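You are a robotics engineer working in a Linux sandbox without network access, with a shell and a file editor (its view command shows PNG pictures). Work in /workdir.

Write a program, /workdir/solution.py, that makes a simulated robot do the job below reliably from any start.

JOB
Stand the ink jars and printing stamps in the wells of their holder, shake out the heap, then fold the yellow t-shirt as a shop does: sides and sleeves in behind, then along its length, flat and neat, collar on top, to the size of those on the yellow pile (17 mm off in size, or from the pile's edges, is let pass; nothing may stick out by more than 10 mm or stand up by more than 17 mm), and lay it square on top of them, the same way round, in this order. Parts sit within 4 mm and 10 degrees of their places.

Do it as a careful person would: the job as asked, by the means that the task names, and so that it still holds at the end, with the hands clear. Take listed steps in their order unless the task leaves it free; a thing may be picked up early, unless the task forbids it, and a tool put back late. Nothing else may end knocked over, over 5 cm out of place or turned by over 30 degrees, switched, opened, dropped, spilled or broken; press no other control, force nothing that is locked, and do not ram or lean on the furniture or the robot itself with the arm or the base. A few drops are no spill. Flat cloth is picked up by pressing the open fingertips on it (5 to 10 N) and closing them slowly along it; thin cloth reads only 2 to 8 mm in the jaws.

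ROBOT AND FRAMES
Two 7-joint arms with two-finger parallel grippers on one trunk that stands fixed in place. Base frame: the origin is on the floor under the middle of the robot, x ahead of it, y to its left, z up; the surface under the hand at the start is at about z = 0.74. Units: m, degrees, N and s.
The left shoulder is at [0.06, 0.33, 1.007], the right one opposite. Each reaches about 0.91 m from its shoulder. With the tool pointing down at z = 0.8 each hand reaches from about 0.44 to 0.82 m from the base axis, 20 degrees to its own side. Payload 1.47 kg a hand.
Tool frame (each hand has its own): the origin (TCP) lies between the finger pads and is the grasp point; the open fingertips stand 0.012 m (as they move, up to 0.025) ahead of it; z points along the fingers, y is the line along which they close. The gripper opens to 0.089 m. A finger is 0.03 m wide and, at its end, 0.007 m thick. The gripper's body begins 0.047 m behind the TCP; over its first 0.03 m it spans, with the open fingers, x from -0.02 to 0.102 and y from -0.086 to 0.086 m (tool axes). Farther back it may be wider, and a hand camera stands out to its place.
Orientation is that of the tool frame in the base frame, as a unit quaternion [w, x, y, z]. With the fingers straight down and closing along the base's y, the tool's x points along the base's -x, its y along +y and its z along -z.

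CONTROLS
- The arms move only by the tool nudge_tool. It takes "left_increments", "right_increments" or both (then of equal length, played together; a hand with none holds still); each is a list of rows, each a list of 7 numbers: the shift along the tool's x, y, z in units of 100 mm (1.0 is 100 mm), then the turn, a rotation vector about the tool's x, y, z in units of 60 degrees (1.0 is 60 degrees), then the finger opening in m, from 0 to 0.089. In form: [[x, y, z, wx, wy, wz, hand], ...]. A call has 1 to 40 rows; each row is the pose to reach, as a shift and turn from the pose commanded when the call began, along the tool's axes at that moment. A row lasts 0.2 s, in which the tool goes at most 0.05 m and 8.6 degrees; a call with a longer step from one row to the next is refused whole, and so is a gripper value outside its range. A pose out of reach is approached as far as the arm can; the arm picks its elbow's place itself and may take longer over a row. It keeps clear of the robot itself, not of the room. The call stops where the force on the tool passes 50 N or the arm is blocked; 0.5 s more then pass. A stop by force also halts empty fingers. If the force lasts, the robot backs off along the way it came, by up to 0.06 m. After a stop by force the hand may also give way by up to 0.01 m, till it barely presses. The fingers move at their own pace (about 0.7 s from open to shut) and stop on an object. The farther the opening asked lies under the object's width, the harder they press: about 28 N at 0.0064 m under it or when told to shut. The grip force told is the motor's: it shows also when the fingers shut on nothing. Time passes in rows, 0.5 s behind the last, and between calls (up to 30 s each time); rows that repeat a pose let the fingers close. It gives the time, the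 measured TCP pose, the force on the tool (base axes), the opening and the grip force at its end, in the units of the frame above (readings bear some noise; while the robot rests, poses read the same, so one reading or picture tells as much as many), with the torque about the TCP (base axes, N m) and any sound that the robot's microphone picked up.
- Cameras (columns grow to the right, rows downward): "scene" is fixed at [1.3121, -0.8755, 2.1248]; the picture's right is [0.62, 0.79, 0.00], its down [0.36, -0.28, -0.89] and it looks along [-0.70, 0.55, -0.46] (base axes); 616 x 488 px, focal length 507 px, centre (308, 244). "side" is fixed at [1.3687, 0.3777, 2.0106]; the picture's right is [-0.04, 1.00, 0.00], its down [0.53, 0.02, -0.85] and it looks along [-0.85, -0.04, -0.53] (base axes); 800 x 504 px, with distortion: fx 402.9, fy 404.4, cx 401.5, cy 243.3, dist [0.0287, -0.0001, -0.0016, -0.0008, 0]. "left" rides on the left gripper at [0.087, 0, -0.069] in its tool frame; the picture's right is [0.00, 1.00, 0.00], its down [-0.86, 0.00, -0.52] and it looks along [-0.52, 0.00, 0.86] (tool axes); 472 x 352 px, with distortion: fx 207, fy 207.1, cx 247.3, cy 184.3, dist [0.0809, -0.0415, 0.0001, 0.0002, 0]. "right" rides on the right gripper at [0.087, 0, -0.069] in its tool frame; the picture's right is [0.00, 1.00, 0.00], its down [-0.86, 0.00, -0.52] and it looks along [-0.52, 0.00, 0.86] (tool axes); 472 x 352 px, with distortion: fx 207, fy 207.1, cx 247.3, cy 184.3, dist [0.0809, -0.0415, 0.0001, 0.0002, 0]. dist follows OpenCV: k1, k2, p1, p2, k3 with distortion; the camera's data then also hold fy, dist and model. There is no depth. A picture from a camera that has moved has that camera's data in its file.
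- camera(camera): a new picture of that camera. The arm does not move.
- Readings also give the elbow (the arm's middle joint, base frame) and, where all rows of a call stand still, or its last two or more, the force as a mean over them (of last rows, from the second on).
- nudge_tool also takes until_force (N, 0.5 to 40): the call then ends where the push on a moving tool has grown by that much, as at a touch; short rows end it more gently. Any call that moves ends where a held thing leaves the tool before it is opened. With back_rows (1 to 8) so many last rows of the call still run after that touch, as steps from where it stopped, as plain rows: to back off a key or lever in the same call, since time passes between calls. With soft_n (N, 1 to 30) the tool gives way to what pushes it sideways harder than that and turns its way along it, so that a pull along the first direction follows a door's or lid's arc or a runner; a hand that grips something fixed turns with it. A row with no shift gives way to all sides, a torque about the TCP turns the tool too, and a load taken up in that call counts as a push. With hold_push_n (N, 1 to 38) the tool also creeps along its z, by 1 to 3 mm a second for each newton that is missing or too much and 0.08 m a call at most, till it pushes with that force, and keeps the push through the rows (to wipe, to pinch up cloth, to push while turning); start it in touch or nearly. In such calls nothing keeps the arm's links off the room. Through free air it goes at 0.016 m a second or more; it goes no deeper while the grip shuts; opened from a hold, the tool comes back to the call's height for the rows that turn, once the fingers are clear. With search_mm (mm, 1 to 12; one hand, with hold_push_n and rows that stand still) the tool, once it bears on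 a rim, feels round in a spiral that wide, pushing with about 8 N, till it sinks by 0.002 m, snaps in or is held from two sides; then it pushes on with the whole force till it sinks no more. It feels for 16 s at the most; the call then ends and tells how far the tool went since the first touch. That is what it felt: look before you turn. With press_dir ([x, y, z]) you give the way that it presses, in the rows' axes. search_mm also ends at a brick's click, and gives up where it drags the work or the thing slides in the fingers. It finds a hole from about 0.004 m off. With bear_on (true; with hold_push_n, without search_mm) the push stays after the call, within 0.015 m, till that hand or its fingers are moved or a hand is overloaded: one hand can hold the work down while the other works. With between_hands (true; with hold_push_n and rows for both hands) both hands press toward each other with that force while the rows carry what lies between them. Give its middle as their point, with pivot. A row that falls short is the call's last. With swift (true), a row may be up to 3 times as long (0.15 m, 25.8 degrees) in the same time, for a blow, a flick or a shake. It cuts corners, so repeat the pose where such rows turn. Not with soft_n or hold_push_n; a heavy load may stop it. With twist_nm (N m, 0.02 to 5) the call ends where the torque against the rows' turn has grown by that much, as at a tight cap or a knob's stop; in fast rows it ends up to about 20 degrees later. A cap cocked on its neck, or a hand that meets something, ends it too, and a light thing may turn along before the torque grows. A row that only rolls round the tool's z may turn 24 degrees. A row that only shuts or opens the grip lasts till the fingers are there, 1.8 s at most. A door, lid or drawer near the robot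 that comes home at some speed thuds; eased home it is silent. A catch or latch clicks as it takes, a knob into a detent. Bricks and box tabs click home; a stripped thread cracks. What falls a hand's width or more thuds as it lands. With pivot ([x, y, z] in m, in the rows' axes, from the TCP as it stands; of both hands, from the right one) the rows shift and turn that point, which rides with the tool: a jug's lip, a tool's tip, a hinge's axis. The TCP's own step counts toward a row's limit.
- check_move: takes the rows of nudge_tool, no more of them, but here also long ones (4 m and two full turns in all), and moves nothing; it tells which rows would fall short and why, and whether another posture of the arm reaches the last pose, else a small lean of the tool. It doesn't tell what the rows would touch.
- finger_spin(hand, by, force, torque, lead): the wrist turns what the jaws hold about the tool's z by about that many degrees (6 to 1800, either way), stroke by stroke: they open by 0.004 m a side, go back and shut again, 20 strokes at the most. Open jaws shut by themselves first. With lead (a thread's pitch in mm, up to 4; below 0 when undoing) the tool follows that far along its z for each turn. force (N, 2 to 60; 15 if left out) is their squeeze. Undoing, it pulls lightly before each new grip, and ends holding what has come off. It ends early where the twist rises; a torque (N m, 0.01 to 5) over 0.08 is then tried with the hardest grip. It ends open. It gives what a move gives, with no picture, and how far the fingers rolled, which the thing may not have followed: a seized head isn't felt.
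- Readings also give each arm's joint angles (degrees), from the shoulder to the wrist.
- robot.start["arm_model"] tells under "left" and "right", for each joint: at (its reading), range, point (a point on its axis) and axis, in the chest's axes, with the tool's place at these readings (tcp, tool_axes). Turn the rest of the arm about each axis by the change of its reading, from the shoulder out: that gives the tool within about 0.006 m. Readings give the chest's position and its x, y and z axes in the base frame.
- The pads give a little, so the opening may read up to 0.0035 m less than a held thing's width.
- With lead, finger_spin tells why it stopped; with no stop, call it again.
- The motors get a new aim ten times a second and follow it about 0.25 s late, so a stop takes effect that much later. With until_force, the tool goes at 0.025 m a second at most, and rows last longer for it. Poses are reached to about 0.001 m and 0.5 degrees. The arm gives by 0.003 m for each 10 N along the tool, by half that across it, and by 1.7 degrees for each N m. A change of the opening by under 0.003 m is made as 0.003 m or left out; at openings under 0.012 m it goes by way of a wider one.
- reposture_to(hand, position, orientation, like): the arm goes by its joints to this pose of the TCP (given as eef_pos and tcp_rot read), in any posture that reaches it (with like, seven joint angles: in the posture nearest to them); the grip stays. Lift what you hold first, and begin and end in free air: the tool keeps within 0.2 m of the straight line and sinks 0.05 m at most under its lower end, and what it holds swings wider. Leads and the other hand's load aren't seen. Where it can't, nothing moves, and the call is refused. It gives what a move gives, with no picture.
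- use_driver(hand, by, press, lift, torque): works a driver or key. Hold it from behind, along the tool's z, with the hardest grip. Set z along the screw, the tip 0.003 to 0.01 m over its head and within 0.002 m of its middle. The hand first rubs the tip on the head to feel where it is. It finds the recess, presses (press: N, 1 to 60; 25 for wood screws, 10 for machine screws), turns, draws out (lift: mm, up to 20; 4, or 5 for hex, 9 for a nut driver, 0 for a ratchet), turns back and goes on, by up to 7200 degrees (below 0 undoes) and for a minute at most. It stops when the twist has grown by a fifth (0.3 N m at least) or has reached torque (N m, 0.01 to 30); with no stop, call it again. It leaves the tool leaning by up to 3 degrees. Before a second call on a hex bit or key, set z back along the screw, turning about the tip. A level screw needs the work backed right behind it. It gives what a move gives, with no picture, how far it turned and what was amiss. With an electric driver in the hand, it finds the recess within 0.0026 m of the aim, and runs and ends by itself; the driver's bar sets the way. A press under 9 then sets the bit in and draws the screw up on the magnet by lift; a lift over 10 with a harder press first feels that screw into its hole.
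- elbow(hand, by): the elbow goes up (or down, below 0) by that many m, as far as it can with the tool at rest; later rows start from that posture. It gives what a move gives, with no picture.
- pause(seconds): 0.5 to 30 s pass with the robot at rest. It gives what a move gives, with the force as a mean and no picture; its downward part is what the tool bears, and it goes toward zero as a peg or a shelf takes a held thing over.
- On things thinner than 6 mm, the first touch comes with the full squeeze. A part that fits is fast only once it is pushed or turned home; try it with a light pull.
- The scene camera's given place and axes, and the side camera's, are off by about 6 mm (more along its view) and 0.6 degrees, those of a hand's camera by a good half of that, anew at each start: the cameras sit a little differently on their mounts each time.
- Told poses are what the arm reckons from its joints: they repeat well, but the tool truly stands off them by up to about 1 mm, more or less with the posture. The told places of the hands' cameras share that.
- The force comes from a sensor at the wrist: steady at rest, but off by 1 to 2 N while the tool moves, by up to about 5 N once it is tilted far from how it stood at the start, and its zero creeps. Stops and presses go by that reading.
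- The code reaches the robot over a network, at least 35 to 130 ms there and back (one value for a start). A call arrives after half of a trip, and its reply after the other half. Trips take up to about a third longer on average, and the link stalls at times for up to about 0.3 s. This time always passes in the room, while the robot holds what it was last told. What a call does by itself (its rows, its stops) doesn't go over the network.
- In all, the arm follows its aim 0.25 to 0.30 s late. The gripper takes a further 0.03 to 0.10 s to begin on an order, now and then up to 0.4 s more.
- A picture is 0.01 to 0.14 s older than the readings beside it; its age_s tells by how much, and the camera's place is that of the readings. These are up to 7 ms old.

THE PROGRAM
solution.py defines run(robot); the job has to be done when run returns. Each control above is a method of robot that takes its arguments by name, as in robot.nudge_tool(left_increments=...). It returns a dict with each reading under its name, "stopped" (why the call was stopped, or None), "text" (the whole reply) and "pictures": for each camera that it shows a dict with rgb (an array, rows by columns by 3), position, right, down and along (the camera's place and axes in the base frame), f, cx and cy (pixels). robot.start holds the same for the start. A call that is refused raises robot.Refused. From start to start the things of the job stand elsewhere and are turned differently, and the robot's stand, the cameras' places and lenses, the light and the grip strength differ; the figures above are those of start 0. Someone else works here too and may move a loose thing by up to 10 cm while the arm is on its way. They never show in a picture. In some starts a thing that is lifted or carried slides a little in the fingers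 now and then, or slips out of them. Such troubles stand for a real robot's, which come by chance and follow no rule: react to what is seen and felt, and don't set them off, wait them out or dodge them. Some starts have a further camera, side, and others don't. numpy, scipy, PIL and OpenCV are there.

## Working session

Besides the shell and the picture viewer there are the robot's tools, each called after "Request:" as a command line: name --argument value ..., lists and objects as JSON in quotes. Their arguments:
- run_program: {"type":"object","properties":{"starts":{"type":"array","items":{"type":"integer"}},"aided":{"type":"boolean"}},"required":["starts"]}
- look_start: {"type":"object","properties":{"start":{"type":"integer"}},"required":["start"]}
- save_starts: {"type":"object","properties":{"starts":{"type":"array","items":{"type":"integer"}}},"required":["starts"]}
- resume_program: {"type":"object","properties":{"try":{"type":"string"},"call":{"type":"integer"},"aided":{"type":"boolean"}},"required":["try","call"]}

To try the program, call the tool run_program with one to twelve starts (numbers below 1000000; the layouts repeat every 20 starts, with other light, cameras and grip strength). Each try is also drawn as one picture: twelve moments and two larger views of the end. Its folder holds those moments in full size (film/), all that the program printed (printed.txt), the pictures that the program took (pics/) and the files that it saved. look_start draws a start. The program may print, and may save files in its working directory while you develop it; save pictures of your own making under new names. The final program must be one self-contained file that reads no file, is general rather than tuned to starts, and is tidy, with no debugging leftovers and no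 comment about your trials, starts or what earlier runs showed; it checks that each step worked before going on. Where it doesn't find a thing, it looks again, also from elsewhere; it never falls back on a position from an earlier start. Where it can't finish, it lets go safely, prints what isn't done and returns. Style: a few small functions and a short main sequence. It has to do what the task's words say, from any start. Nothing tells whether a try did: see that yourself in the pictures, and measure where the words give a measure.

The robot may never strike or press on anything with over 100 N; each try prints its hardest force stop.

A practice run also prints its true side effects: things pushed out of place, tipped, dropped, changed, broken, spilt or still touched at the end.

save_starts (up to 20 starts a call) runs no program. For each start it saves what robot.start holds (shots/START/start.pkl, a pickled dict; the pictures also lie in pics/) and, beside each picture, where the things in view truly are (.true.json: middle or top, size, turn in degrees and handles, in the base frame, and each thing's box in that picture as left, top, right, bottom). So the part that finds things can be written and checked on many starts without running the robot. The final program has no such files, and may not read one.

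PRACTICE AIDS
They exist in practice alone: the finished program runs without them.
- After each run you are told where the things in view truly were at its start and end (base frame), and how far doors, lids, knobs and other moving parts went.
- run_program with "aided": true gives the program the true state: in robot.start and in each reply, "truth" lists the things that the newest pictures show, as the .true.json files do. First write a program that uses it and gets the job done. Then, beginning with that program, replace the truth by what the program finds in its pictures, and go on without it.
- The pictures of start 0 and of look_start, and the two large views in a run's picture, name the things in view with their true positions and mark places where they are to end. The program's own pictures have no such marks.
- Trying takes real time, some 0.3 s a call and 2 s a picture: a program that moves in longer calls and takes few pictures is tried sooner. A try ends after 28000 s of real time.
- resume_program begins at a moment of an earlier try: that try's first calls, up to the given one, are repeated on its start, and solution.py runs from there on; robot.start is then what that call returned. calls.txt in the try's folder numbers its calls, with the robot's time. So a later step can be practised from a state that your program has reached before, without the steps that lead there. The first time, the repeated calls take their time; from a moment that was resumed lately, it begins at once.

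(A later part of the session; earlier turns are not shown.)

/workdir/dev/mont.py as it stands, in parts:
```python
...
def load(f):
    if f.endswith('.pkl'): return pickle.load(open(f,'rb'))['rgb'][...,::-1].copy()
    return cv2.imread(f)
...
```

```bash
cd /workdir/dev; cat f3_parts.py f4_cloth.py
```

```text
# ---------------------------------------------------------------- jars and stamps

WELLS = {"jar": (-0.1157, -0.0543, 0.0072), "stamp": (0.0662, 0.12)}
HOLDER = np.vstack([box(-0.1487, 0.04, 0.0328, 0.769), box(0.04, 0.149, 0.0328, 0.762), *(ring(v, 0.023, 0.769) for v in WELLS["jar"]),
                    *(box(v - 0.0212, v + 0.0212, 0.0212, 0.762) for v in WELLS["stamp"])])
OUTLINE = {"jar": ring(0, 0.0228, 0.8), "stamp": np.vstack([box(-0.0205, 0.0205, 0.0205, 0.761), ring(0, 0.0115, 0.784, 24)])}
TURNS = {"jar": [0], "stamp": range(0, 90, 6)}
GRIP_WIDTH = {"jar": 0.045, "stamp": 0.0236}
GRIP_HEIGHT = {"jar": 0.783, "stamp": 0.771}
RIM = {"jar": 0.023, "stamp": 0.017}
WELL = {"jar": ring(0, 0.023, 0.769), "stamp": box(-0.0212, 0.0212, 0.0212, 0.762)}
TOP = {"jar": ring(0, 0.0228, 0.81), "stamp": ring(0, 0.0115, 0.788, 24)}
LYING_JAR = np.vstack([box(-0.03, 0.03, 0.0225, 0.775), [(v, u, 0.788, 0) for v in (-0.007, 0.011, 0.018) for u in np.linspace(-0.012, 0.012, 9)]])
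FREE_SPOT = np.array([0.66, 0.0])
HELD_STAMP = np.array([row for z, back in ((0.75, 0.02), (0.763, 0.003)) for row in box(-0.0205, 0.0205, 0.0205, z) if row[0] > back])


def look_left(arms, xy, yaw):
    arms.go("left", at(xy - 0.063 * ray(yaw), 0.93), yaw, 15 * ray(yaw), shoulder=0)
    return arms.picture("left")


def holder_in(picture, guess, free_height=False):
    """The holder's frame near a guess, and by how much it seems too high."""
    fits = search(picture, HOLDER, guess.origin, 0.28, guess.course + np.arange(-24, 25, 3), 4)
    frame, score = max(fits, key=lambda fit: fit[1] - np.linalg.norm(fit[0].origin - guess.origin))
    if score < 0.22:
        raise Trouble("the holder is not to be seen")
    return refine(picture, HOLDER, frame, free_height)


def find_holder(arms):
    for xy in np.array([(0.45, 0.18), (0.6, 0.18), (0.35, 0.05)]):
        (frame, score), = search(look_left(arms, xy, 90), HOLDER, xy, 0.3, range(-180, 180, 4))
        if score > 0.44:
            return frame
    raise Trouble("the holder is not to be seen")


def calibrate(arms, holder):
    """Sees the holder from opposite sides, which tells where it truly is, and so how each hand's camera sits."""
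    def correct(hand, seen, raised):
        arms.camera_shift[hand] += arms.tcp(hand)[1].inv().apply(at(holder.origin - seen.origin, -raised))

    (first, _), (second, raised) = (holder_in(look_left(arms, holder.origin, yaw), holder, True) for yaw in (90, -90))
    holder = Frame((first.origin + second.origin) / 2, first.course)
    correct("left", second, raised)
    arms.park("left")
    yaw = outward("right", holder.origin)
    arms.go("right", at(holder.origin - 0.1 * ray(yaw), 1.06), yaw, 40 * ray(yaw), shoulder=0)
    correct("right", *holder_in(arms.picture("right"), holder, True))
    arms.park("right")
    return holder


def is_blue(picture, xy, z, half):
    red, green, blue = colour(picture, xy, z, half)
    return blue > 1.35 * green


def looks_like(picture, kind, frame):
    """Jars have blue lids; stamps have a wooden knob that is redder than their block."""
    if kind == "jar":
        return is_blue(picture, frame.origin, 0.805, 0.01)
    knob = colour(picture, frame.origin, 0.78)
    block = np.median([colour(picture, frame.xy(u, v), 0.76, 0.002) for u in (-0.015, 0.015) for v in (-0.015, 0.015)], 0)
    return knob[0] > 1.4 * knob[2] and knob[1] > 0.9 * block[1] and knob[0] / knob[2] > block[0] / block[2]


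def is_filled(picture, holder, kind, v):
    if kind == "jar":
        return looks_like(picture, kind, Frame(holder.xy(0, v), 0))
    rim = np.median([colour(picture, holder.xy(u, v), 0.762, 0.002) for u in (-0.027, 0.027)], 0)
    return colour(picture, holder.xy(0, v), 0.786)[1] > 0.96 * rim[1]


def loose_parts(picture, holder, kind):
    """The parts that stand on the board beside the holder."""
    parts = []
    for frame, score in search(picture, OUTLINE[kind], holder.xy(-0.058, 0), 0.22, TURNS[kind], 9):
        u, v = holder.uv(frame.origin)
        if score > 0.345 and -0.14 < u < -0.05 and abs(v) < 0.16 and looks_like(picture, kind, frame):
            parts.append(refine(picture, OUTLINE[kind], frame)[0])
    return parts


def stray_part(picture, kind, centre, half, known):
    """A part that is none of the known ones: its frame and whether it lies on its side, or None."""
    def unknown(outline, turns):
        return [frame for frame, score in search(picture, outline, centre, half, turns, 9)
                if score > 0.3 and all(np.linalg.norm(frame.origin - other) > 0.03 for other in known)]

    if kind == "jar":
        for frame in unknown(LYING_JAR, range(0, 360, 8)):
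            if [is_blue(picture, frame.xy(0, v), 0.785, 0.003) for v in (-0.02, 0.002, 0.022)] == [True, False, True]:
                return frame, True
    return next(((frame, False) for frame in unknown(TOP[kind], [0]) if looks_like(picture, kind, frame)), None)


def free_yaw(xy, course, reach, others):
    """The yaw nearest to the course at which the fingers, that far apart, stay clear of the other parts."""
    def room(yaw):
        fingers = Frame(xy, yaw).xy(np.repeat([-reach, reach], 3), np.tile([-0.015, 0, 0.015], 2))
        return min([0.03] + [np.linalg.norm(fingers - other, axis=1).min() for other in others])

    return max(course + np.array([0, 20, -20, 45, -45, 70, -70, 90]), key=room)


def see_well(arms, kind, well, yaw):
    """Sees the well from the very place where the hand is going to fill it."""
    arms.go("left", at(well.origin, 0.87), yaw)
    arms.move(dict(left=dict(tip=at(well.origin, 0.825), grip=OPEN)))
    seen = refine(arms.picture("left"), WELL[kind], well)[0]
    arms.move(arms.rise(0.865))
    return Frame(seen.origin, well.course)


def take_part(arms, kind, part, yaw):
    arms.go("left", at(part.origin, 0.87), yaw)
    arms.move(dict(left=dict(tip=at(part.origin, 0.815), grip=GRIP_WIDTH[kind] + 0.024)))
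    if arms.move(dict(left=dict(tip=at(part.origin, GRIP_HEIGHT[kind]))), until_force=6):
        raise Trouble(f"the fingers met something beside the {kind}")
    arms.move(dict(left=dict(grip=0)), {})
    if abs(arms.gap("left") - GRIP_WIDTH[kind]) > 0.004:
        raise Trouble(f"the {kind} is not in the fingers")


def aim_stamp(arms, well):
    """Sees how the stamp sits in the fingers: the hand's place and yaw that put it right over the well."""
    tip, yaw = (arms.pose("left")[key] for key in ("tip", "yaw"))
    guess = Frame(tip[:2], yaw + wrap(well.course - yaw, 90))
    seen = refine(arms.picture("left"), HELD_STAMP + [0, 0, tip[2] - GRIP_HEIGHT["stamp"], 0], guess)[0]
    return tip[:2] + well.origin - seen.origin, yaw + guess.course - seen.course


def lower_into(arms, kind, place, yaw):
    """Feels for the way past the rim, going where the rim pushes, and lowers the held part to the floor of the well."""
    rim, floor = GRIP_HEIGHT[kind] + RIM[kind], GRIP_HEIGHT[kind] + 0.006
    for attempt in range(6):
        arms.move(dict(left=dict(tip=at(place, rim + 0.005), yaw=yaw), rows=2), {}, step=0.02)
        rest = arms.force("left")
        arms.move(dict(left=dict(tip=at(place, rim - 0.002)), rows=3))
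        push = arms.force("left") - rest
        if push[2] < 2.5:
            arms.move(dict(left=dict(tip=at(place, floor - 0.002))), until_force=5)
            if arms.pose("left")["tip"][2] < floor + 0.0035:
                return True
        place = place + (0.001 * unit(push[:2]) if np.linalg.norm(push[:2]) > 0.7 else 0.0006 * (attempt + 2) * ray(137 * attempt))
    return False


def seat(arms, kind, part, well, others):
    """Puts a part in its well, or back where it stood if it does not go in."""
    yaw = nearest_yaw("left", part.origin, free_yaw(part.origin, well.course, GRIP_WIDTH[kind] / 2 + 0.02, others), 180)
    turned = yaw + (wrap(well.course - yaw, 180) if kind == "jar" else wrap(well.course - part.course, 90))
    well = see_well(arms, kind, well, turned)
    take_part(arms, kind, part, yaw)
    path = np.linspace(part.origin, well.origin, 20)
    low = GRIP_HEIGHT[kind]
    high = low + (0.07 if any(np.linalg.norm(path - other, axis=1).min() < 0.05 for other in others) else 0.035)
    arms.move(dict(left=dict(tip=at(part.origin, high))), dict(left=dict(tip=at(well.origin, high), yaw=turned)),
              dict(left=dict(tip=at(well.origin, low + 0.035))), step=0.03)
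    if not lower_into(arms, kind, *(aim_stamp(arms, well) if kind == "stamp" else (well.origin, turned))):
        arms.move(dict(left=dict(tip=at(well.origin, high))), dict(left=dict(tip=at(part.origin, high), yaw=yaw)), step=0.03)
        arms.move(dict(left=dict(tip=at(part.origin, low - 0.002))), until_force=5)


def open_and_rise(arms):
    arms.move(dict(left=dict(grip=min(OPEN, arms.gap("left") + 0.016)), rows=3), arms.rise(0.88))


def seat_parts(arms, holder):
    """Fills one well after the other, looking anew before each."""
    misses = 0
    for _ in range(16):
        centre = holder.xy(*[(-0.058, 0), (-0.058, 0), (-0.12, 0.1), (-0.12, -0.1)][misses % 4])
        picture = look_left(arms, centre, (90, -90)[misses % 2])
        holder = holder_in(picture, holder)[0]
        wells = [(kind, holder.xy(0, v), is_filled(picture, holder, kind, v)) for kind in WELLS for v in WELLS[kind]]
        if all(filled for kind, well, filled in wells):
            return
        loose = {kind: loose_parts(picture, holder, kind, centre) for kind in WELLS}
        jobs = [(kind, part, well) for kind, well, filled in wells if not filled for part in loose[kind]]
        if not jobs:
            misses += 1
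            continue
        kind, part, well = min(jobs, key=lambda job: np.linalg.norm(job[1].origin - job[2]))
        others = [other.origin for parts in loose.values() for other in parts if other is not part] + [well for kind, well, filled in wells if filled]
        try:
            seat(arms, kind, part, Frame(well, holder.course), others)
        except Trouble:
            misses += 1
        open_and_rise(arms)
    raise Trouble("a well of the holder is still empty")

# ---------------------------------------------------------------- handling cloth

LEFTWARD = np.array([-0.5, 1])


def look(arms, xy, height):
    """A picture from above, by the right hand's camera."""
    arms.move(arms.rise(0.88), dict(right=dict(grip=OPEN)))
    arms.park("left")
    arms.go("right", at(np.subtract(xy, [0.04, 0]), height), 0, (25, 0), shoulder=-20)
    return arms.picture("right")


def see_yellow(arms, xy, height, z=TABLE + 0.005):
    """A picture and the yellow patch in it that is nearest to a place. Looks again from elsewhere if there is none."""
    for shift in ([0, 0], [0, 0.15], [0, -0.15]):
        picture = look(arms, np.add(xy, shift), height)
        patches = [patch for patch in yellow_patches(picture, z) if np.linalg.norm(patch.centre - xy) < 0.28]
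        if patches:
            return picture, min(patches, key=lambda patch: np.linalg.norm(patch.centre - xy))
    raise Trouble("the yellow cloth is not to be seen")


def share_out(grips):
    """Gives each of two grips (place, direction) to the hand on its side."""
    return dict(zip(HANDS, sorted(grips, key=lambda grip: -grip[0] @ LEFTWARD)))


def across(frame):
    """The direction from the right hand to the left when they stand side by side in the frame."""
    return frame.left * np.sign(frame.left @ LEFTWARD)


def turn_to(frame, left, right):
    """By how much two hands have to turn about their middle to stand side by side in the frame, without crossing."""
    return wrap(heading(across(frame)) - 100) - wrap(heading(left - right) - 100)


def pinch(arms, grips, span, meet=0.0, turn=0.0, base=TABLE, leans=None, yaw=None):
    """Presses the open fingertips on the cloth and closes them slowly along it.

    grips: hand -> (place of one fingertip, direction to the other); they meet that share of the span from the first.
    turn: by how much the hands are going to turn afterwards."""
    leans = {hand: (leans or {}).get(hand, (0, 0)) for hand in grips}

    def over(z):
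        return {hand: dict(tip=at(place + out * span / 2, z), lean=leans[hand], grip=span) for hand, (place, out) in grips.items()}

    for hand, (place, out) in reversed(grips.items()):
        arms.go(hand, over(0.88)[hand]["tip"], nearest_yaw(hand, place, heading(out) + 90 + turn / 2, 180) - turn / 2 if yaw is None else yaw, leans[hand])
    arms.move(over(base + 0.04))
    rest = {hand: arms.force(hand)[2] for hand in grips}
    arms.move(over(base + 0.002), step=0.012)
    for _ in range(8):
        missing = {hand: 7 - arms.force(hand)[2] + rest[hand] for hand in grips}
        if max(map(abs, missing.values())) < 2:
            break
        arms.move({hand: dict(tip=arms.pose(hand)["tip"] - [0, 0, 0.00045 * missing[hand]]) for hand in grips})
    tips = {hand: arms.pose(hand)["tip"] for hand in grips}

    def closed(gap, grip):
        return {hand: dict(tip=tips[hand] + at(out * (span - gap) * (meet - 0.5), 0), grip=grip) for hand, (place, out) in grips.items()}

    arms.move({**closed(0.013, 0.013), "rows": int((span - 0.013) / 0.006)}, closed(0.005, 0), {})
    check_hold(arms)


def check_hold(arms, least=0.001):
    if any(arms.grip[hand] == 0 and arms.gap(hand) < least for hand in HANDS):
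        raise Trouble("a hand holds too little cloth")


def let_go(arms, ways, sweep):
    """Opens, and brushes the pinched edges flat. ways: hand -> the direction in which its edge is to fall."""
    tips = {hand: arms.pose(hand)["tip"] for hand in ways}

    def leg(shift, lift):
        return {hand: dict(tip=tips[hand] + at(way * shift, lift), grip=0.03) for hand, way in ways.items()}

    arms.move({**leg(0.011, 0), "rows": 2}, {**leg(0.011 + sweep, 0.001), "step": 0.015}, leg(0.012 + sweep, 0.03))
    arms.move(arms.rise(0.88))


def put_down(arms):
    """Lowers whatever the hands still hold, lets it go and draws back."""
    for hand in HANDS:
        tip = arms.pose(hand)["tip"]
        if arms.grip[hand] == 0 and arms.gap(hand) > 0.001 and tip[2] > TABLE + 0.1:
            with suppress(Trouble):
                arms.move({hand: dict(tip=at(tip, TABLE + 0.1))})
    for leg in ({hand: dict(grip=min(OPEN, arms.gap(hand) + 0.03)) for hand in HANDS}, arms.rise(0.88)):
        with suppress(Trouble):
            arms.move(leg, {"rows": 2})


def apart(arms):
    return float(np.linalg.norm(arms.pose("left")["tip"] - arms.pose("right")["tip"]))


def abreast(middle, line, width):
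    """The leg that sets the hands side by side along a line. They lean apart when they are close, or high and one behind the other."""
    splay = np.clip((0.26 - width) * 120, 0, 14) * line + [0, 30 * line[0] ** 2 * (middle[2] - TABLE)]
    return {hand: dict(tip=middle + at(SIDE[hand] * line * width / 2, 0), lean=-SIDE[hand] * splay) for hand in HANDS}


def pair(frame, v, z, width):
    return abreast(at(frame.xy(0, v), z), across(frame), width)


def lift(arms, frame, v, z, width):
    """Takes both hands up to their places in the frame, turning them about their middle."""
    poses = {hand: arms.pose(hand) for hand in HANDS}
    left, right = (poses[hand]["tip"] for hand in HANDS)
    start, goal, turn = (left + right) / 2, at(frame.xy(0, v), z), turn_to(frame, left, right)
    legs = []
    for share in np.linspace(0, 1, 13):
        middle = start + np.array([share, share, min(0.15 + 1.5 * share, 1)]) * (goal - start)
        leg = abreast(middle, ray(heading(left - right) + share * turn), apart(arms) + share * (width - apart(arms)))
        legs.append({hand: dict(leg[hand], yaw=poses[hand]["yaw"] + share * turn) for hand in HANDS})
    arms.move(*legs)
    check_hold(arms)


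def lay(arms, frame, hang, width):
    """The cloth hangs that far from both hands: draws it out flat, until they are at the frame's origin."""
    arms.move(pair(frame, hang - 0.01, TABLE + hang + 0.02, width), {"rows": 3}, pair(frame, hang - 0.04, TABLE + hang - 0.04, width),
              pair(frame, 0.045, TABLE + 0.035, width), pair(frame, 0, TABLE + 0.009, width - 0.002), step=0.036)
    check_hold(arms)


def draw_taut(arms, frame, v, z, widest):
    arms.move(pair(frame, v, z, widest), step=0.006, until_force=2.5)
    return apart(arms) - 0.003


def pull_out(arms, place, out, frame, base=TABLE):
    """Lifts the cloth by one place with the right hand, so that it hangs free, and draws it out along the frame."""
    pinch(arms, dict(right=(place - 0.013 * out, out)), 0.026, meet=0.5, base=base)
    path = [at(place, 1.24), at(frame.xy(0, 0.1), 1.24), at(frame.xy(0, 0.1), 1.09), at(frame.xy(0, 0.4), TABLE + 0.04)]
    arms.move(*(dict(right=dict(tip=tip)) for tip in path))
    check_hold(arms)
    put_down(arms)
```

```bash
cd /workdir/dev; cat f5_shirt.py
```

```text
# ---------------------------------------------------------------- spreading the shirt
# The shirt's frame has its origin in the middle of the hem and runs towards the collar.

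HEM, LENGTH, SLEEVES = 0.313, 0.425, 0.425
NEAR, FAR = Frame((0.27, -0.2), 0), Frame((0.62, -0.19), 180)
WORK = np.array([0.46, -0.2])


def find_hem(patch):
    """Fits the hem and the body's two sides to the outline: the shirt's frame, or None if they are not to be seen."""
    columns, rows = np.linspace(-0.45, 0.45, 16), np.linspace(0.02, 0.19, 10)

    def misfit(guess):
        frame, width = Frame(guess[:2], np.degrees(guess[2])), guess[3]
        outline = np.vstack([frame.xy(columns * width, 0 * columns), frame.xy(0 * rows + width / 2, rows), frame.xy(0 * rows - width / 2, rows)])
        beyond = np.vstack([frame.xy(1.3 * columns * width, 0 * columns - 0.025), *(frame.xy(side * (width / 2 + 0.025) + 0 * rows, rows / 2) for side in (1, -1))])
        return np.concatenate([patch.distance(outline), np.minimum(patch.distance(beyond) - 0.015, 0), [0.5 * (width - HEM)]])

    hull = cv2.approxPolyDP(cv2.convexHull(patch.rim), 0.012, True)[:, 0].astype(float)
    fits = []
    for a, b in zip(hull, np.roll(hull, 1, 0)):
        course = heading(b - a) + 90
        course += 180 * (ray(course) @ (patch.centre - a) < 0)
        if np.linalg.norm(b - a) > 0.1:
            fits.append(least_squares(misfit, [*(a + b) / 2, np.radians(course), HEM], loss="soft_l1", f_scale=0.004, max_nfev=25).x)
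    best = min(fits, key=lambda fit: np.abs(misfit(fit)).mean(), default=None)
    if best is not None and np.abs(misfit(best)).mean() < 0.004:
        return Frame(best[:2], np.degrees(best[2]) % 360)


def is_face_up(picture, frame):
    """The front has a print whose stem, a greyer line, runs up its middle."""
    u, v = np.meshgrid(np.arange(-0.026, 0.0261, CELL), np.arange(0.17, 0.25, CELL))
    red, green, blue = cv2.GaussianBlur(colours(picture, frame.xy(u, v), TABLE + 0.007), (0, 0), 0.8).transpose(2, 0, 1)
    yellowness = cv2.blur((red - blue) / (red + green + blue + 1), (1, 17))[8:-8]
    return (1 - yellowness[:, 5:-5] / np.minimum(yellowness[:, :-10], yellowness[:, 10:]).clip(0.05)).max() > 0.042


def lies_open(patch, frame):
    """The collar and both sleeves lie outside the body."""
    u = frame.uv(patch.points)[0]
    return patch.ends(frame, [-0.07, 0, 0.07])[1].min() > LENGTH - 0.055 and min(u.max(), -u.min()) > HEM / 2 + 0.015


def loose_ends(patch, spanned=False):
    """The two places that lie farthest apart. If the cloth has just hung from these, the nearer of them and the place that hung lowest."""
    hull = cv2.convexHull(patch.rim)[:, 0].astype(float)
    distances = np.linalg.norm(hull[:, None] - hull[None], axis=2)
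    a, b = np.unravel_index(distances.argmax(), distances.shape)
    depths = abs(Frame(hull[a], heading(hull[b] - hull[a])).uv(hull)[0])
    if spanned and depths.max() > 0.18:
        a, b = depths.argmax(), min(a, b, key=distances[depths.argmax()].__getitem__)
    return hull[[a, b]]


def outwards(patch, end):
    return unit(end - patch.points[np.linalg.norm(patch.points - end, axis=1) < 0.04].mean(0))


def sleeve_ends(patch, frame):
    u, v = frame.uv(patch.rim.astype(float))
    return [frame.xy(u, v)[np.argmax(side * u + 0.3 * v)] for side in (1, -1)]


def shake_out(arms, patch, ends, frame):
    """Takes the cloth by two ends, shakes it and lays it out from the frame's origin. Tells how far it spanned."""
    grips = share_out([(end - 0.031 * outwards(patch, end), outwards(patch, end)) for end in ends])
    pinch(arms, grips, 0.04, meet=0.5, turn=turn_to(frame, grips["left"][0], grips["right"][0]))
    hang = 0.33
    lift(arms, frame, 0.17, TABLE + hang + 0.05, np.clip(apart(arms), 0.26, SLEEVES - 0.03))
    width = draw_taut(arms, frame, 0.17, TABLE + hang + 0.05, SLEEVES)
    arms.move(*(pair(frame, 0.17, TABLE + hang + z, width - 0.03) for z in (0.05, 0.13, 0.03, 0.13, 0.03)), step=0.12, swift=True)
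    lay(arms, frame, hang, width)
    let_go(arms, {hand: SIDE[hand] * across(frame) for hand in HANDS}, 0.005)
    return width


def lay_by_hem(arms, patch, frame):
    """Hangs the shirt by its hem and lays it down the same side up. Tells whether both hands had both of its sheets."""
    columns, bite = np.array([1, -1]) * (HEM / 2 - 0.023), 0.034
    grips = share_out([(place, -frame.along) for place in frame.xy(columns, patch.ends(frame, columns)[0].clip(-0.01, 0.02) + bite)])
    goal = Frame((0.67, -0.16), 190) if frame.left @ LEFTWARD < 0 else Frame((0.305, -0.115), -10)
    pinch(arms, grips, bite, turn=turn_to(goal, grips["left"][0], grips["right"][0]))
    width, hang = apart(arms), LENGTH - bite - 0.005
    lift(arms, goal, hang / 2, TABLE + hang + 0.05, width)
    lay(arms, goal, hang, width)
    firm = min(map(arms.gap, HANDS)) > 0.0025
    let_go(arms, {hand: -goal.along for hand in HANDS}, 0.025)
    return firm


def untangle(arms, patch):
    """Hangs the cloth by one end and lays it across the table, where both hands reach its ends."""
    end = min(loose_ends(patch), key=lambda end: np.linalg.norm(end - [0.5, -0.35]))
    pull_out(arms, end - 0.02 * outwards(patch, end), outwards(patch, end), Frame((0.42, -0.02), -90))


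def spread(arms, last):
    """Shakes the shirt out and gets it to lie flat and face up: its patch and frame. last: what happened to it last."""
    for _ in range(30):
        picture, patch = see_yellow(arms, WORK, 1.23)
        frame = find_hem(patch) if last not in ("heaped", "tangled") else None
        face_up = frame and is_face_up(picture, frame)
        if face_up and last == "smoothed" and lies_open(patch, frame):
            return patch, frame
        try:
            if face_up or frame and last == "turned over":
                last = "smoothed" if lay_by_hem(arms, patch, frame) else "laid"
            elif frame:
                shake_out(arms, patch, sleeve_ends(patch, frame), NEAR if frame.left @ LEFTWARD > 0 else FAR)
                last = "turned over"
            elif last == "tangled" or last in ("spanned", "shaken") and patch.area < 0.065:
                untangle(arms, patch)
                last = "heaped"
            else:
                patch = see_yellow(arms, patch.centre, 1.1)[1]
                last = "spanned" if shake_out(arms, patch, loose_ends(patch, last == "spanned"), NEAR) > SLEEVES - 0.04 else "shaken"
        except Trouble:
            put_down(arms)
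            last = {"heaped": "missed", "tangled": "heaped", "missed": "tangled"}.get(last, "missed")
    raise Trouble("the shirt does not lie flat")


# ---------------------------------------------------------------- folding the sides
# The strip is made narrower at the shoulders than at the hem, since the sleeves' weight widens it there when it hangs.

BENCH = Frame((0.27, -0.025), -6)
STRIP_WIDTHS, STRIP_SLACK = np.array([0.19, 0.181, 0.174]), np.array([0.018, 0.014, 0.012])
STROKE = [(0.01, 0.345, 0), (0.058, 0.32, 0.3), (0.164, 0.235, 0.8), (0.233, 0.171, 1), (0.19, 0.171, 0.55), (0.162, 0.136, 0.2), (0.075, 0.05, 0), (0.032, 0.022, 0), (0.012, 0.014, 0)]
LINE, FARTHER, REBITE = (-0.07, -0.064), (0, -0.037), (0.028, 0.028)


def find_neck(patch, frame):
    """Where the middle of the neck lies across the frame: the notch between the two highest points of the outline."""
    columns, middles = np.arange(-0.12, 0.1201, CELL), np.arange(-0.04, 0.0401, CELL)
    top = gaussian_filter1d(patch.ends(frame, columns)[1].clip(0), 1.5)
    weights = (0.01, -0.5), (0.028, -0.5), (0.05, 2), (0.072, -1)
    return middles[sum(weight * np.interp(middles + side * offset, columns, top) for side in (1, -1) for offset, weight in weights).argmax()]


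def fold_sides(arms, patch, frame, line, farther):
    """Hangs the shirt by the fold line of one side, which drops behind. Lays the other side down, and the body back over it.

    line: where the hands pinch, across the frame. farther: how much farther each swings out, which widens its end by half that."""
    shoulder = patch.ends(frame, [line[1] - 0.015])[1, 0] - 0.02
    grips = dict(left=(frame.xy(line[0], 0.02), -frame.left), right=(frame.xy(line[1], shoulder), -frame.left))
    laid = Frame(BENCH.xy(-0.093, (0.02 + shoulder) / 2), BENCH.course + 90)
    pinch(arms, grips, 0.038, meet=0.3, turn=turn_to(laid, grips["left"][0], grips["right"][0]))
    check_hold(arms, 0.0026)
    lift(arms, laid, 0, TABLE + 0.37, apart(arms) - 0.012)
    width = draw_taut(arms, laid, 0, TABLE + 0.37, apart(arms) + 0.012)
    legs = [{hand: pair(laid, v + share * more, TABLE + z, width)[hand] for hand, more in zip(HANDS, farther)} for v, z, share in STROKE]
    STROKE_MOVE(arms, legs)
    check_hold(arms)
    let_go(arms, {hand: -laid.along for hand in HANDS}, 0)


def see_strip(arms):
    """The patch and frame of the shirt with its sides folded in."""
    patch, frame = see_yellow(arms, BENCH.xy(0, 0.21), 1.14, TABLE + 0.008)[1], BENCH
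    for _ in range(2):
        v = frame.uv(patch.points)[1]
        rows = np.linspace(v.min(), v.max(), 44)[3:-6]
        slope, offset = theilslopes(patch.sides(frame, rows).mean(0), rows, method="joint")[:2]
        frame = Frame(frame.xy(offset, 0), frame.course + np.degrees(np.arctan(slope)))
    return patch, Frame(frame.xy(0, np.median(patch.ends(frame, np.arange(-0.06, 0.06, 0.01))[0]) + 0.001), frame.course)


def measure_strip(patch, frame):
    """By how much the strip is too wide at the hem, in the middle and at the shoulders."""
    right, left = patch.sides(frame, np.linspace(0.015, 0.375, 37))
    if abs(frame.uv(patch.points)[1].max() - LENGTH) > 0.03 or max(-right.min(), left.max()) > 0.14:
        raise Trouble("the shirt is not folded to a strip")
    widths = left - right
    return np.array([widths[:5].mean(), widths[16:22].mean(), widths[-7:].max() - 0.002]) - STRIP_WIDTHS


def make_strip(arms, last):
    """Spreads the shirt and folds its sides in, once more from the folded edge if the widths are not right: the strip's patch."""
    for attempt in range(5):
        patch, frame = spread(arms, "tangled" if attempt else last)
        line, farther = np.add(LINE, [0, find_neck(patch, frame) / 2]), np.array(FARTHER)
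        try:
            for _ in range(2):
                fold_sides(arms, patch, frame, line, farther)
                patch, frame = see_strip(arms)
                excess = measure_strip(patch, frame)
                if all(abs(excess) < STRIP_SLACK + 0.002 * attempt) and not FORCE("refold"):
                    return patch
                line, farther = patch.sides(frame, [0.02, 0.37])[0] + REBITE, farther - excess[::2].clip(-0.015, 0.015)
        except Trouble:
            put_down(arms)
    raise Trouble("the sides of the shirt are not folded in")
```

```bash
cd /workdir/dev; cat f6_pile.py f7_main.py d0_dev.py e14.py mk.py ed.py brief.sh
```

```text
# ---------------------------------------------------------------- the pile
# Only the right hand reaches the pile where it stands, and the shirt needs two: the pile is slid near, and back afterwards.
# Its frame has its origin in its middle and runs towards the collar.

WIDTH, DEPTH, PILE_TOP = 0.186, 0.225, 0.782
PILE_AREA = np.array([0.55, -0.66])
SPAN, INSET, DROP, PULL, TIP, FOLD, SKEW = 0.058, 0.022, 0.014, 0.04, 12, 0.224, -1.5


def see_pile(arms, xy, course=None):
    """The pile's frame. Without a course that is about right, the notch of the neck tells which way round it lies."""
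    for _ in range(2):
        patch = see_yellow(arms, xy, 1.04, PILE_TOP - 0.008)[1]
        if np.linalg.norm(patch.centre - xy) < 0.05:
            break
        xy = patch.centre
    centre, size, angle = cv2.minAreaRect(patch.rim)
    if abs(np.sort(size) - [WIDTH, DEPTH]).max() > 0.06:
        raise Trouble("the pile is not to be told from other cloth")
    angle += 90 * (size[1] > size[0])
    if course is None:
        course = wrap(max(angle, angle + 180, key=lambda way: patch.distance(centre + ray(way) * max(size) / 2)))
    return Frame(centre + 0.003 * ray(course), course + wrap(angle - course, 180))


def arc(start, way, length, turn):
    """The frames through which the pile goes along a circle that starts off that many degrees left of its course."""
    frames = [start]
    for _ in range(10):
        frames.append(Frame(frames[-1].origin + ray(frames[-1].course + way + turn / 20) * length / 10, frames[-1].course + turn / 10))
    return frames


def place_beside(pile, strip):
    """The end of the push to its left that brings the pile beside the strip and within both hands' reach."""
    outline = box(-DEPTH / 2, DEPTH / 2, WIDTH / 2, 0)[::5]

    def cost(end):
        reach = np.linalg.norm(end.xy(np.full(2, 0.07), np.array([0.15, -0.15])) - SHOULDER["left"][:2], axis=1).max()
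        room = strip.distance(end.xy(outline[:, 1], outline[:, 0])).min()
        return 10 * max(reach - 0.765, 0) + 30 * max(0.05 - room, 0) + 10 * max(0.475 - end.origin[0], 0) - end.origin[1] + abs(end.course - 15) / 200

    return min((arc(pile, 90, length, turn)[-1] for length in np.arange(0.14, 0.5, 0.01) for turn in range(-40, 71, 5) if abs(turn) < 210 * length), key=cost)


def push_pile(arms, pile, goal, slant):
    """Pushes the pile along a circle, with both fingers low on its side. They close up when the hand has to lean sideways."""
    distance = np.linalg.norm(goal.origin - pile.origin)
    turn = np.clip(wrap(goal.course - pile.course), -240 * distance, 240 * distance)
    off = wrap(heading(goal.origin - pile.origin) - pile.course - turn / 2)
    way = 90 * round(off / 90)
    frames = arc(pile, way, distance / np.sinc(turn / 360), turn)
    frames = [Frame(frame.origin + share * (goal.origin - frames[-1].origin), frame.course + way) for frame, share in zip(frames, np.linspace(0, 1, 11))]
    half, aside = (WIDTH if way % 180 else DEPTH) / 2 + 0.015, np.clip(-0.009 * np.radians(turn) / distance, -0.025, 0.025)
    yaw = nearest_yaw("right", pile.origin, frames[0].course + 180) - frames[0].course

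    def behind(frame, gap=0.0, z=0.003):
        tip = at(frame.xy(aside, -half - gap), TABLE + z)
        lean = lean_to_reach("right", tip, slant * frame.along)
        return dict(tip=tip, yaw=yaw + frame.course, lean=lean, grip=np.clip(0.42 / max(abs(lean @ frame.left), 1), 0.02, OPEN))

    arms.go("right", *(behind(frames[0], 0.02, 0.14)[key] for key in ("tip", "yaw", "lean")))
    arms.move(dict(right=behind(frames[0], 0.02, 0.075)), {})
    if arms.move(dict(right=behind(frames[0], 0.018, 0.012)), until_force=6):
        raise Trouble("the fingers met something beside the pile")
    arms.move(dict(right=behind(frames[0], 0.01, 0.006), step=0.008),
              *(dict(right=behind(frame, z=0.003 + 0.002 * (frame is frames[0]))) for frame in frames), step=0.02)
    arms.move(dict(right=behind(frames[-1], 0.012, 0.01)), dict(right=behind(frames[-1], 0.02, 0.14)))


def slide_pile(arms, pile, goal, slant):
    """Pushes the pile until it is seen at the goal: its new frame."""
    for _ in range(4):
        try:
            push_pile(arms, pile, goal, slant)
            pile = goal
        except Trouble:
            put_down(arms)
            pile = min(pile, goal, key=lambda frame: np.linalg.norm(frame.origin - arms.pose("right")["tip"][:2]))
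        pile = see_pile(arms, pile.origin, pile.course)
        if np.linalg.norm(pile.origin - goal.origin) < 0.035:
            return pile
    raise Trouble("the pile does not go where it is pushed")


def fold_onto_pile(arms, pile):
    """Lifts the strip by its fold line, so that both halves hang, and draws them out on the pile with the collar's half on top."""
    patch, frame = see_strip(arms)
    fold = patch.ends(frame, np.arange(-0.07, 0.07, 0.005))[1].max() - FOLD
    right, left = patch.sides(frame, [fold])[:, 0]
    half = max((left - right) / 2 - INSET, 0.068)
    grips = [(frame.xy((left + right) / 2 + side * half, fold - SPAN / 2), frame.along) for side in (1, -1)]
    pinch(arms, share_out(grips), SPAN, meet=0.5, leans={hand: -SIDE[hand] * 8 * frame.left for hand in HANDS}, yaw=heading(-across(frame)))
    check_hold(arms, 0.0055)
    laid, width = Frame(pile.xy(-0.002, SPAN / 2 - 0.119), pile.course + SKEW), apart(arms)
    lift(arms, frame, fold, PILE_TOP + 0.24, width)
    lift(arms, laid, 0.2 + PULL, PILE_TOP + 0.24, width)
    legs = [pair(laid, v, PILE_TOP + z, width) for v, z in ((0.2 + PULL, 0.2 - PULL / 2), (0.13 + PULL / 2, 0.15), (0.05 + PULL * 0.7, 0.06), (0.01 + PULL / 2, 0.027), (0, DROP))]
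    for leg in legs[-2:]:
        for hand in HANDS:
            leg[hand]["lean"] = leg[hand]["lean"] + TIP * laid.along
    arms.move({"rows": 3}, *legs, step=0.022)
    check_hold(arms)
    let_go(arms, {hand: -laid.along for hand in HANDS}, 0)


def pat_flat(arms, pile):
    arms.park("left")
    arms.go("right", at(pile.xy(-0.05, 0.07), 0.88), pile.course)
    places = pile.xy(0.05 * np.array([-1, 1, 1, -1, -1, 1]), np.repeat([0.07, -0.01, -0.088], 2))
    arms.move(*(dict(right=dict(tip=at(place, PILE_TOP + z), grip=0.05)) for place in places for z in (0.055, 0.011, 0.011, 0.055)), step=0.02)


def lies_square(arms, pile):
    """Seen from right above each side, the outline of shirt and pile together is hardly larger than the pile's."""
    views = [pile.uv(see_yellow(arms, pile.xy(side * 0.1, 0.03), 1.04, PILE_TOP + 0.008)[1].points) for side in (1, -1)]
    left, right, v = views[0][0].max(), -views[1][0].min(), views[0][1]
    LOG("square", np.round([left, right, v.min(), v.max()], 3))
    return max(left, right) < 0.115 and left + right < 0.213 and abs(v).max() < 0.134 and np.ptp(v) < 0.25 and not FORCE("redo")


def clear_pile(arms, pile):
    """Takes the shirt off the pile and lays it on the bench."""
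    patch = see_yellow(arms, pile.origin, 1.2)[1]
    end = patch.points[np.linalg.norm(patch.points - pile.origin, axis=1).argmax()]
    if np.linalg.norm(end - pile.origin) > 0.2:
        pull_out(arms, end - 0.025 * outwards(patch, end), outwards(patch, end), Frame((0.25, -0.005), 0))
    else:
        pull_out(arms, pile.xy(0, 0.08), pile.along, Frame((0.25, -0.005), 0), PILE_TOP)

# ---------------------------------------------------------------- the job

def fill_holder(arms):
    arms.park("right")
    seat_parts(arms, calibrate(arms, find_holder(arms)))


def stack_shirt(arms, pile):
    """Folds the strip onto the pile, and tells whether it lies well."""
    try:
        fold_onto_pile(arms, pile)
        pat_flat(arms, pile)
        return lies_square(arms, pile)
    except Trouble:
        put_down(arms)
        return False


def fold_shirt(arms):
    home = None
    for attempts_left in (2, 1, 0):
        strip = make_strip(arms, "heaped" if home is None else "tangled")
        pile = see_pile(arms, PILE_AREA)
        home = home or pile
        pile = slide_pile(arms, pile, place_beside(pile, strip), 4)
        done = stack_shirt(arms, pile)
        if attempts_left and not done:
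            try:
                clear_pile(arms, pile)
            except Trouble:
                put_down(arms)
        slide_pile(arms, pile, home, 12)
        if done:
            return
    raise Trouble("it does not lie square")


def run(robot):
    arms = Arms(robot)
    for step, undone in ((fill_holder, "The jars and stamps are not all in their wells"), (fold_shirt, "The shirt is not folded on the pile in its place")):
        try:
            step(arms)
        except (Trouble, robot.Refused) as trouble:
            print(f"{undone}: {trouble}.")
            put_down(arms)

import pickle, time, traceback, sys
def log(*a):
    with open("log.txt", "a") as f: print(*a, file=f)
class Spy:
    def __init__(s, robot):
        s.r, s.start, s.Refused, s.k, s.n, s.truth, s.all, s.t0 = robot, robot.start, robot.Refused, 0, 0, None, None, time.time()
        global SPY; SPY = s
    def __getattr__(s, name):
        def call(**kw):
            t = time.time(); r = getattr(s.r, name)(**kw); s.k += 1
            if name == "camera":
                s.all = r.get("truth"); s.truth = None
                for x in r.get("truth") or []:
                    if x["name"] == "yellow t-shirt": s.truth = x
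                return r
            hs = [h for h in HANDS if h + "_increments" in kw or kw.get("hand") == h]; s.t = r.get("t")
            log(f"  [{s.k} {time.time()-t:.0f}s t={r.get('t')} {(r.get('stopped') or '')[:70]}]", " ".join(f"{h[0].upper()}{np.round(r[h+'_eef_pos'],4).tolist()} g{r[h+'_finger_gap']} F{r[h+'_ft_force']} T{r[h+'_torque']} q{np.round(r[h+'_joint angles']).astype(int).tolist()}".replace(", ", ",") for h in hs))
            if any(w in r.get("text", "") for w in ("short", "reach", "thud", "left the")): log("  TEXT", " ".join(r["text"].split())[:260])
            return r
        return call
def snap(p, name):
    SPY.n += 1; q = dict(p, call=SPY.k, all=SPY.all)
    if SPY.truth: q["truth"] = SPY.truth
    log("SNAP", SPY.n, name, "call", SPY.k, SPY.truth and SPY.truth["top_z"], "t", getattr(SPY, "t", 0), "real", round(time.time() - SPY.t0))
    pickle.dump(q, open(f"shot_{SPY.n:03d}_{name}.pkl", "wb")); return p
LAST = ["start"]
def show(x):
    if isinstance(x, Frame): return "F(%.4f,%.4f,%.1f)" % (*x.origin, x.course)
    if isinstance(x, (tuple, list)): return "(" + ",".join(map(show, x[:3])) + ")"
    if isinstance(x, (float, np.ndarray)): return str(np.round(x, 4))
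    return "patch" if isinstance(x, Patch) else str(x)
def trace(name, label=None):
    f = globals()[name]
    def g(*a, **k):
        try: r = f(*a, **k)
        except Trouble as e: log("TROUBLE", name, SPY.k, e); LAST[0] = "bad" + (label or ""); raise
        if r is not None or not label: log(name, show(r))
        if label: LAST[0] = label
        return r
    globals()[name] = g
for n_ in ("find_hem", "is_face_up", "lies_open", "draw_taut", "place_beside", "see_pile", "see_strip", "measure_strip", "lies_square", "lower_into", "calibrate", "aim_stamp", "put_down"): trace(n_)
for n_, l_ in dict(shake_out="A", lay_by_hem="B", fold_sides="S", fold_onto_pile="P", push_pile="push", seat="part", clear_pile="clear", untangle="U").items(): trace(n_, l_)
FORCED = []; LOG = log; PEEK = []
def STROKE_MOVE(arms, legs):
    k = 0
    for stop in PEEK:
        arms.move(*legs[k:stop], step=0.022); k = stop
        snap(SPY.camera(camera="left")["pictures"]["left"], "rawstroke%d" % stop)
    arms.move(*legs[k:], step=0.022)
def FORCE(what):
    if what in FORCED: FORCED.remove(what); log("FORCED", what); return True
    return False
_picture = Arms.picture
def picture_(arms, hand):
    p = _picture(arms, hand)
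    return snap(p, ("raw" if hand == "left" else "") + LAST[0])
Arms.picture = picture_
def stereo(arms, xy, name, height=1.0):
    xy = np.asarray(xy)
    arms.move(arms.rise(0.88), dict(right=dict(grip=OPEN))); arms.park("left")
    arms.go("right", at(xy + [-0.03, 0.04], height), 0, (25, 0), shoulder=-20)
    a = _picture(arms, "right")
    arms.move(dict(right=dict(tip=at(xy + [-0.03, -0.04], height))))
    b = _picture(arms, "right")
    snap(dict(b, mate=a), name); return b
def fixed(name):
    try: snap(SPY.camera(camera="side")["pictures"]["side"], "raw" + name)
    except SPY.Refused: pass
def HOOK(arms, name):
    for c in ("side", "left", "right"):
        try: snap(SPY.camera(camera=c)["pictures"][c], "raw" + name + c)
        except SPY.Refused: pass
job = run
def run(robot):
    spy = Spy(robot)
    try: body(spy, start_no(robot))
    except Exception as e:
        log(traceback.format_exc()); print("EXC", repr(e)[:150])
TAIL = [(0.075, 0.05, 0), (0.032, 0.022, 0), (0.012, 0.014, 0)]
V0 = dict(PEEK=[4, 6, 7])
V1 = dict(PEEK=[5, 7, 8], FARTHER=(0, -0.054), STROKE=[(0, .345, 0), (.04, .31, 0), (.115, .24, .1), (.19, .198, .5), (.25, .171, 1), (.2, .171, .55), (.162, .136, .15)] + TAIL)
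V2 = dict(PEEK=[5, 7, 8], FARTHER=(0, -0.05), STROKE=[(0, .345, 0), (.04, .31, 0), (.115, .24, .1), (.18, .195, .5), (.26, .145, 1), (.195, .16, .5), (.14, .125, .1)] + TAIL)
VARS = {16: dict(V0), 6: dict(V0), 7: dict(V0, FORCED=["refold"], REBITE=(.03, .034)), 15: dict(V0, FORCED=["redo"]),
        13: dict(V1), 19: dict(V1, FORCED=["refold"], REBITE=(.026, .034)), 11: dict(V1), 14: dict(V1, FORCED=["redo"]),
        0: dict(V2), 8: dict(V2, FORCED=["refold", "refold"]), 18: dict(V2, FORCED=["redo"]), 1: dict(V2)}
def body(spy, n):
    globals().update(VARS.get(n, {}))
    globals()["seat_parts"] = lambda *a: None
    sp, count = spread, [0]
    def spread_(*a):
        count[0] += 1; r = sp(*a)
        if count[0] > 1: raise SystemError("spread again")
        return r
    globals()["spread"] = spread_
    so = shake_out
    def so_(*a):
        if time.time() - spy.t0 > 2900: raise SystemError("time")
        return so(*a)
    globals()["shake_out"] = so_
    job(spy)
import sys, pickle, glob
K={tuple(pickle.load(open(f'/workdir/shots/{i}/start.pkl','rb'))['left_eef_pos'][:2]):i for i in range(20)}
src=''.join(open(f).read()+'\n' for f in sorted(glob.glob('/workdir/dev/f[0-9]_*.py'))+['/workdir/dev/d0_dev.py']+sys.argv[1:])
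src+=f"\nKEYS={K}\ndef start_no(robot):\n    p=robot.start['left_eef_pos']\n    return KEYS[min(KEYS,key=lambda k:abs(k[0]-p[0])+abs(k[1]-p[1]))]\n"
compile(src,'s','exec'); open('/workdir/solution.py','w').write(src)
def sub(f,a,b):
    s=open(f).read(); assert a in s,(f,a); open(f,'w').write(s.replace(a,b))
def cut(f,a,b,new):
    s=open(f).read(); i=s.index(a); j=s.index(b,i) if b else len(s); open(f,'w').write(s[:i]+new+s[j:])
for d in "$@"; do echo "== $d $(grep -v '^  \[' $d/log.txt | grep -v -E '^(SNAP [0-9]+ (raw|start|pile0)|  |Traceback|solution|calibrate|Trouble)' | sed -E 's/SNAP [0-9]+ //; s/ call / c/; s/ real / r/; s/lower_into True/in/; s/ t [0-9.]+//; s/F\(/(/; s/(0\.[0-9]{3})[0-9]/\1/g' | cut -c1-110 | tr '\n' '|')"; done
```

```bash
cd /workdir/dev; cat pk.py m5.py load.py; ls ../runs | tail -30; ls ../runs/020_start13 | head -50; python3 - <<'E'
import pickle,glob
f=sorted(glob.glob('/workdir/runs/020_start13/shot_*.pkl'))[-1]
p=pickle.load(open(f,'rb'))
for x in p['all']: print({k:(v if len(str(v))<400 else str(v)[:400]) for k,v in x.items()})
E
```

```text
exec(open('/workdir/dev/load.py').read())
I=lambda a:(1000*np.array(a)).round().astype(int).tolist()
for d in sys.argv[1:]:
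    fs=sorted(glob.glob(d+'/shot_*.pkl')); sl=None; done=False
    for f in fs:
        if not f.endswith(('_P.pkl','_push.pkl','_S.pkl')): continue
        p=L(f); q=[q for q in p['all'] or [] if 'folded' in q['name']]
        if q: sl=max(q,key=lambda q:q['centre'][2])
        if f.endswith('_P.pkl') and p.get('truth') and not done:
            done=True; t=p['truth']; fr=Frame(sl['centre'][:2],sl['yaw']+90); c=np.array(t['corners']); u,v=fr.uv(c[:,:2]); o=np.lexsort((u,v>0)); u,v=u[o],v[o]
            print(d.split('start')[1],'fold u',I(u[:2]),'w',I(u[1]-u[0]),'collar u',I(u[2:]),'w',I(u[3]-u[2]),'v',I(v),'neck',I(fr.uv(np.array(t['neck'][:2]))),t['top_z'],'hem',[I([*fr.uv(np.array(c[:2])),c[2]-.782]) for c in t['own_corners'][:2]],'cuff',[I(fr.uv(np.array(c[:2]))) for c in t['own_corners'][2:]])
        if f.endswith('_S.pkl'): done=False
import sys,os; sys.path[:0]=['/workdir/dev','/workdir']
from mock import *
import solution as S
os.makedirs('/tmp/m',exist_ok=True); os.chdir('/tmp/m')
def place(P,o,head,z=0.745):
    a=base.ray(head); s=base.ray(head+90); return np.array([[*(np.array(o)+u*s+v*a),z] for u,v in P])
half=[(.155,0),(.155,.26),(.20,.245),(.245,.337),(.16,.385),(.05,.425),(.02,.41)]
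full=half+[(-u,v) for u,v in half[::-1]]
Ash=[(.155,0),(.155,.245),(.25,.26),(.25,.3),(-.25,.3),(-.25,.26),(-.155,.245),(-.155,0)]
PILE=[(.092,-.11),(.092,.095),(.05,.11),(0,.095),(-.05,.11),(-.092,.095),(-.092,-.11)]
PILES=[(.643,-.699,-16),(.593,-.759,-1),(.489,-.662,-22),(.657,-.641,-12),(.529,-.639,28),(.594,-.614,-31),(.449,-.675,-18),(.657,-.69,18),(.556,-.661,32),(.69,-.718,-16),(.45,-.6,14),(.596,-.623,-28),(.69,-.61,-31),(.451,-.678,-16),(.46,-.76,34)]
class Sc:
    def __init__(s,k): s.k=k; s.shakes=0; s.st='heap'; s.pile=S.Frame(PILES[k][:2],PILES[k][2]); s.up=k%2==0
    def held(s,h,p): return .007
    def show(s):
        if S.LAST[0] in 'ABFSP': s.st=S.LAST[0]
        st=s.st; B=S.BENCH
        P,o,hd={'heap':([(0,0),(.09,.11),(0,.24),(-.1,.1)],(.385,-.255),121),'A':(Ash,(.56,-.2),180) if s.k%2==0 or s.shakes<2 else (Ash,(.33,-.19),0),'B':(full,(.705,-.154),190) if s.k%2==0 else (full,(.27,-.109),-10),
          'F':([(min(u,.094),w) for u,w in full],B.origin,B.course),'S':([(np.clip(u,-.094,.094),w) for u,w in full],B.origin,B.course),'P':(PILE,s.pile.origin,s.pile.course)}[st]
        return [(place(P,o,hd),(150,115,25)),(place(PILE,s.pile.origin,s.pile.course,0.775),(150,115,25))],[]
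S.calibrate=S.find_holder=S.seat_parts=lambda *a:None
S.is_face_up=lambda *a: sc.up or sc.shakes>1
_so=S.shake_out
def so(*a): r=_so(*a); sc.shakes+=1; return r
S.shake_out=so
S.HOOK=lambda *a:0
_pp=S.push_pile
def pp(arms,a,b,s): _pp(arms,a,b,s); sc.pile=b; print('  push',S.show(a),S.show(b))
S.push_pile=pp
S.STRIP_SLACK=np.array([.05,.05,.05]); S.VARS={}
for k in map(int,sys.argv[1:]):
    print('case',k); open('log.txt','w'); sc=Sc(k); m=Mock([2,7,10][k%3],sc); S.run(m); print('  time',round(m.t)); os.system(r'grep -A12 -e Trace log.txt | grep -v "^  \[" ; grep -e TROUBLE log.txt')
import glob,pickle,sys,time,os
for f in sorted(glob.glob('/workdir/dev/f[0-9]_*.py')): exec(compile(open(f).read(),f,'exec'))
def L(f): return pickle.load(open(f,'rb'))
018_start18
018_start2
018_start4
018_start6
018_start7
018_start8
019_start0
019_start10
019_start11
019_start13
019_start14
019_start15
019_start16
019_start18
019_start19
019_start4
019_start6
019_start7
020_start0
020_start1
020_start11
020_start13
020_start14
020_start15
020_start16
020_start18
020_start19
020_start6
020_start7
020_start8
calls.txt
film
film.png
log.txt
pics
printed.txt
shot_001_rawstart.pkl
shot_002_rawstart.pkl
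shot_003_rawstart.pkl
shot_004_start.pkl
shot_005_start.pkl
shot_006_start.pkl
shot_007_A.pkl
shot_008_A.pkl
shot_009_B.pkl
shot_010_rawstroke5.pkl
shot_011_rawstroke7.pkl
shot_012_rawstroke8.pkl
shot_013_S.pkl
shot_014_S.pkl
shot_015_S.pkl
shot_016_push.pkl
shot_017_push.pkl
shot_018_P.pkl
shot_019_P.pkl
shot_020_push.pkl
solution.py
{'name': 'fabric ink jar', 'centre': [0.315, 0.128, 0.775], 'size': [0.045, 0.045, 0.06], 'yaw': -90.0, 'tilt': 0, 'foot_top_z': [0.745, 0.805]}
{'name': 'fabric ink jar', 'centre': [0.383, 0.14, 0.775], 'size': [0.045, 0.045, 0.06], 'yaw': -90.0, 'tilt': 0, 'foot_top_z': [0.745, 0.805]}
{'name': 'fabric ink jar', 'centre': [0.451, 0.128, 0.775], 'size': [0.045, 0.045, 0.06], 'yaw': -90.0, 'tilt': 0, 'foot_top_z': [0.745, 0.805]}
{'name': 'printing stamp', 'centre': [0.516, 0.133, 0.767], 'size': [0.041, 0.041, 0.044], 'yaw': -90.0, 'tilt': 0, 'foot_top_z': [0.745, 0.789]}
{'name': 'printing stamp', 'centre': [0.572, 0.133, 0.767], 'size': [0.041, 0.041, 0.044], 'yaw': -90.0, 'tilt': 0, 'foot_top_z': [0.745, 0.789]}
{'name': 'yellow t-shirt', 'centre': [0.48, -0.673, 0.793], 'corners': [[0.542, -0.804, 0.778], [0.614, -0.619, 0.789], [0.423, -0.553, 0.8], [0.353, -0.709, 0.795]], 'top_z': 0.815, 'own_corners': [[0.567, -0.68, 0.789], [0.537, -0.75, 0.783], [0.564, -0.669, 0.8], [0.505, -0.699, 0.794]], 'lies_open': 0.3, 'neck': [0.591, -0.711, 0.783]}
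{'name': 'folded yellow t-shirt', 'centre': [0.491, -0.664, 0.771], 'size': [0.189, 0.229, 0.021], 'yaw': -110.0, 'tilt': 0, 'foot_top_z': [0.761, 0.782]}
{'name': 'folded yellow t-shirt', 'centre': [0.486, -0.664, 0.75], 'size': [0.189, 0.229, 0.021], 'yaw': -112.0, 'tilt': 0, 'foot_top_z': [0.738, 0.762]}
{'name': 'ink holder', 'centre': [0.44, 0.246, 0.757], 'size': [0.066, 0.3, 0.024], 'yaw': -90.0, 'tilt': 0, 'foot_top_z': [0.745, 0.769]}
{'name': 'ink board', 'centre': [0.44, 0.188, 0.748], 'size': [0.19, 0.34, 0.017], 'yaw': -90.0, 'tilt': 0, 'foot_top_z': [0.74, 0.757]}
```

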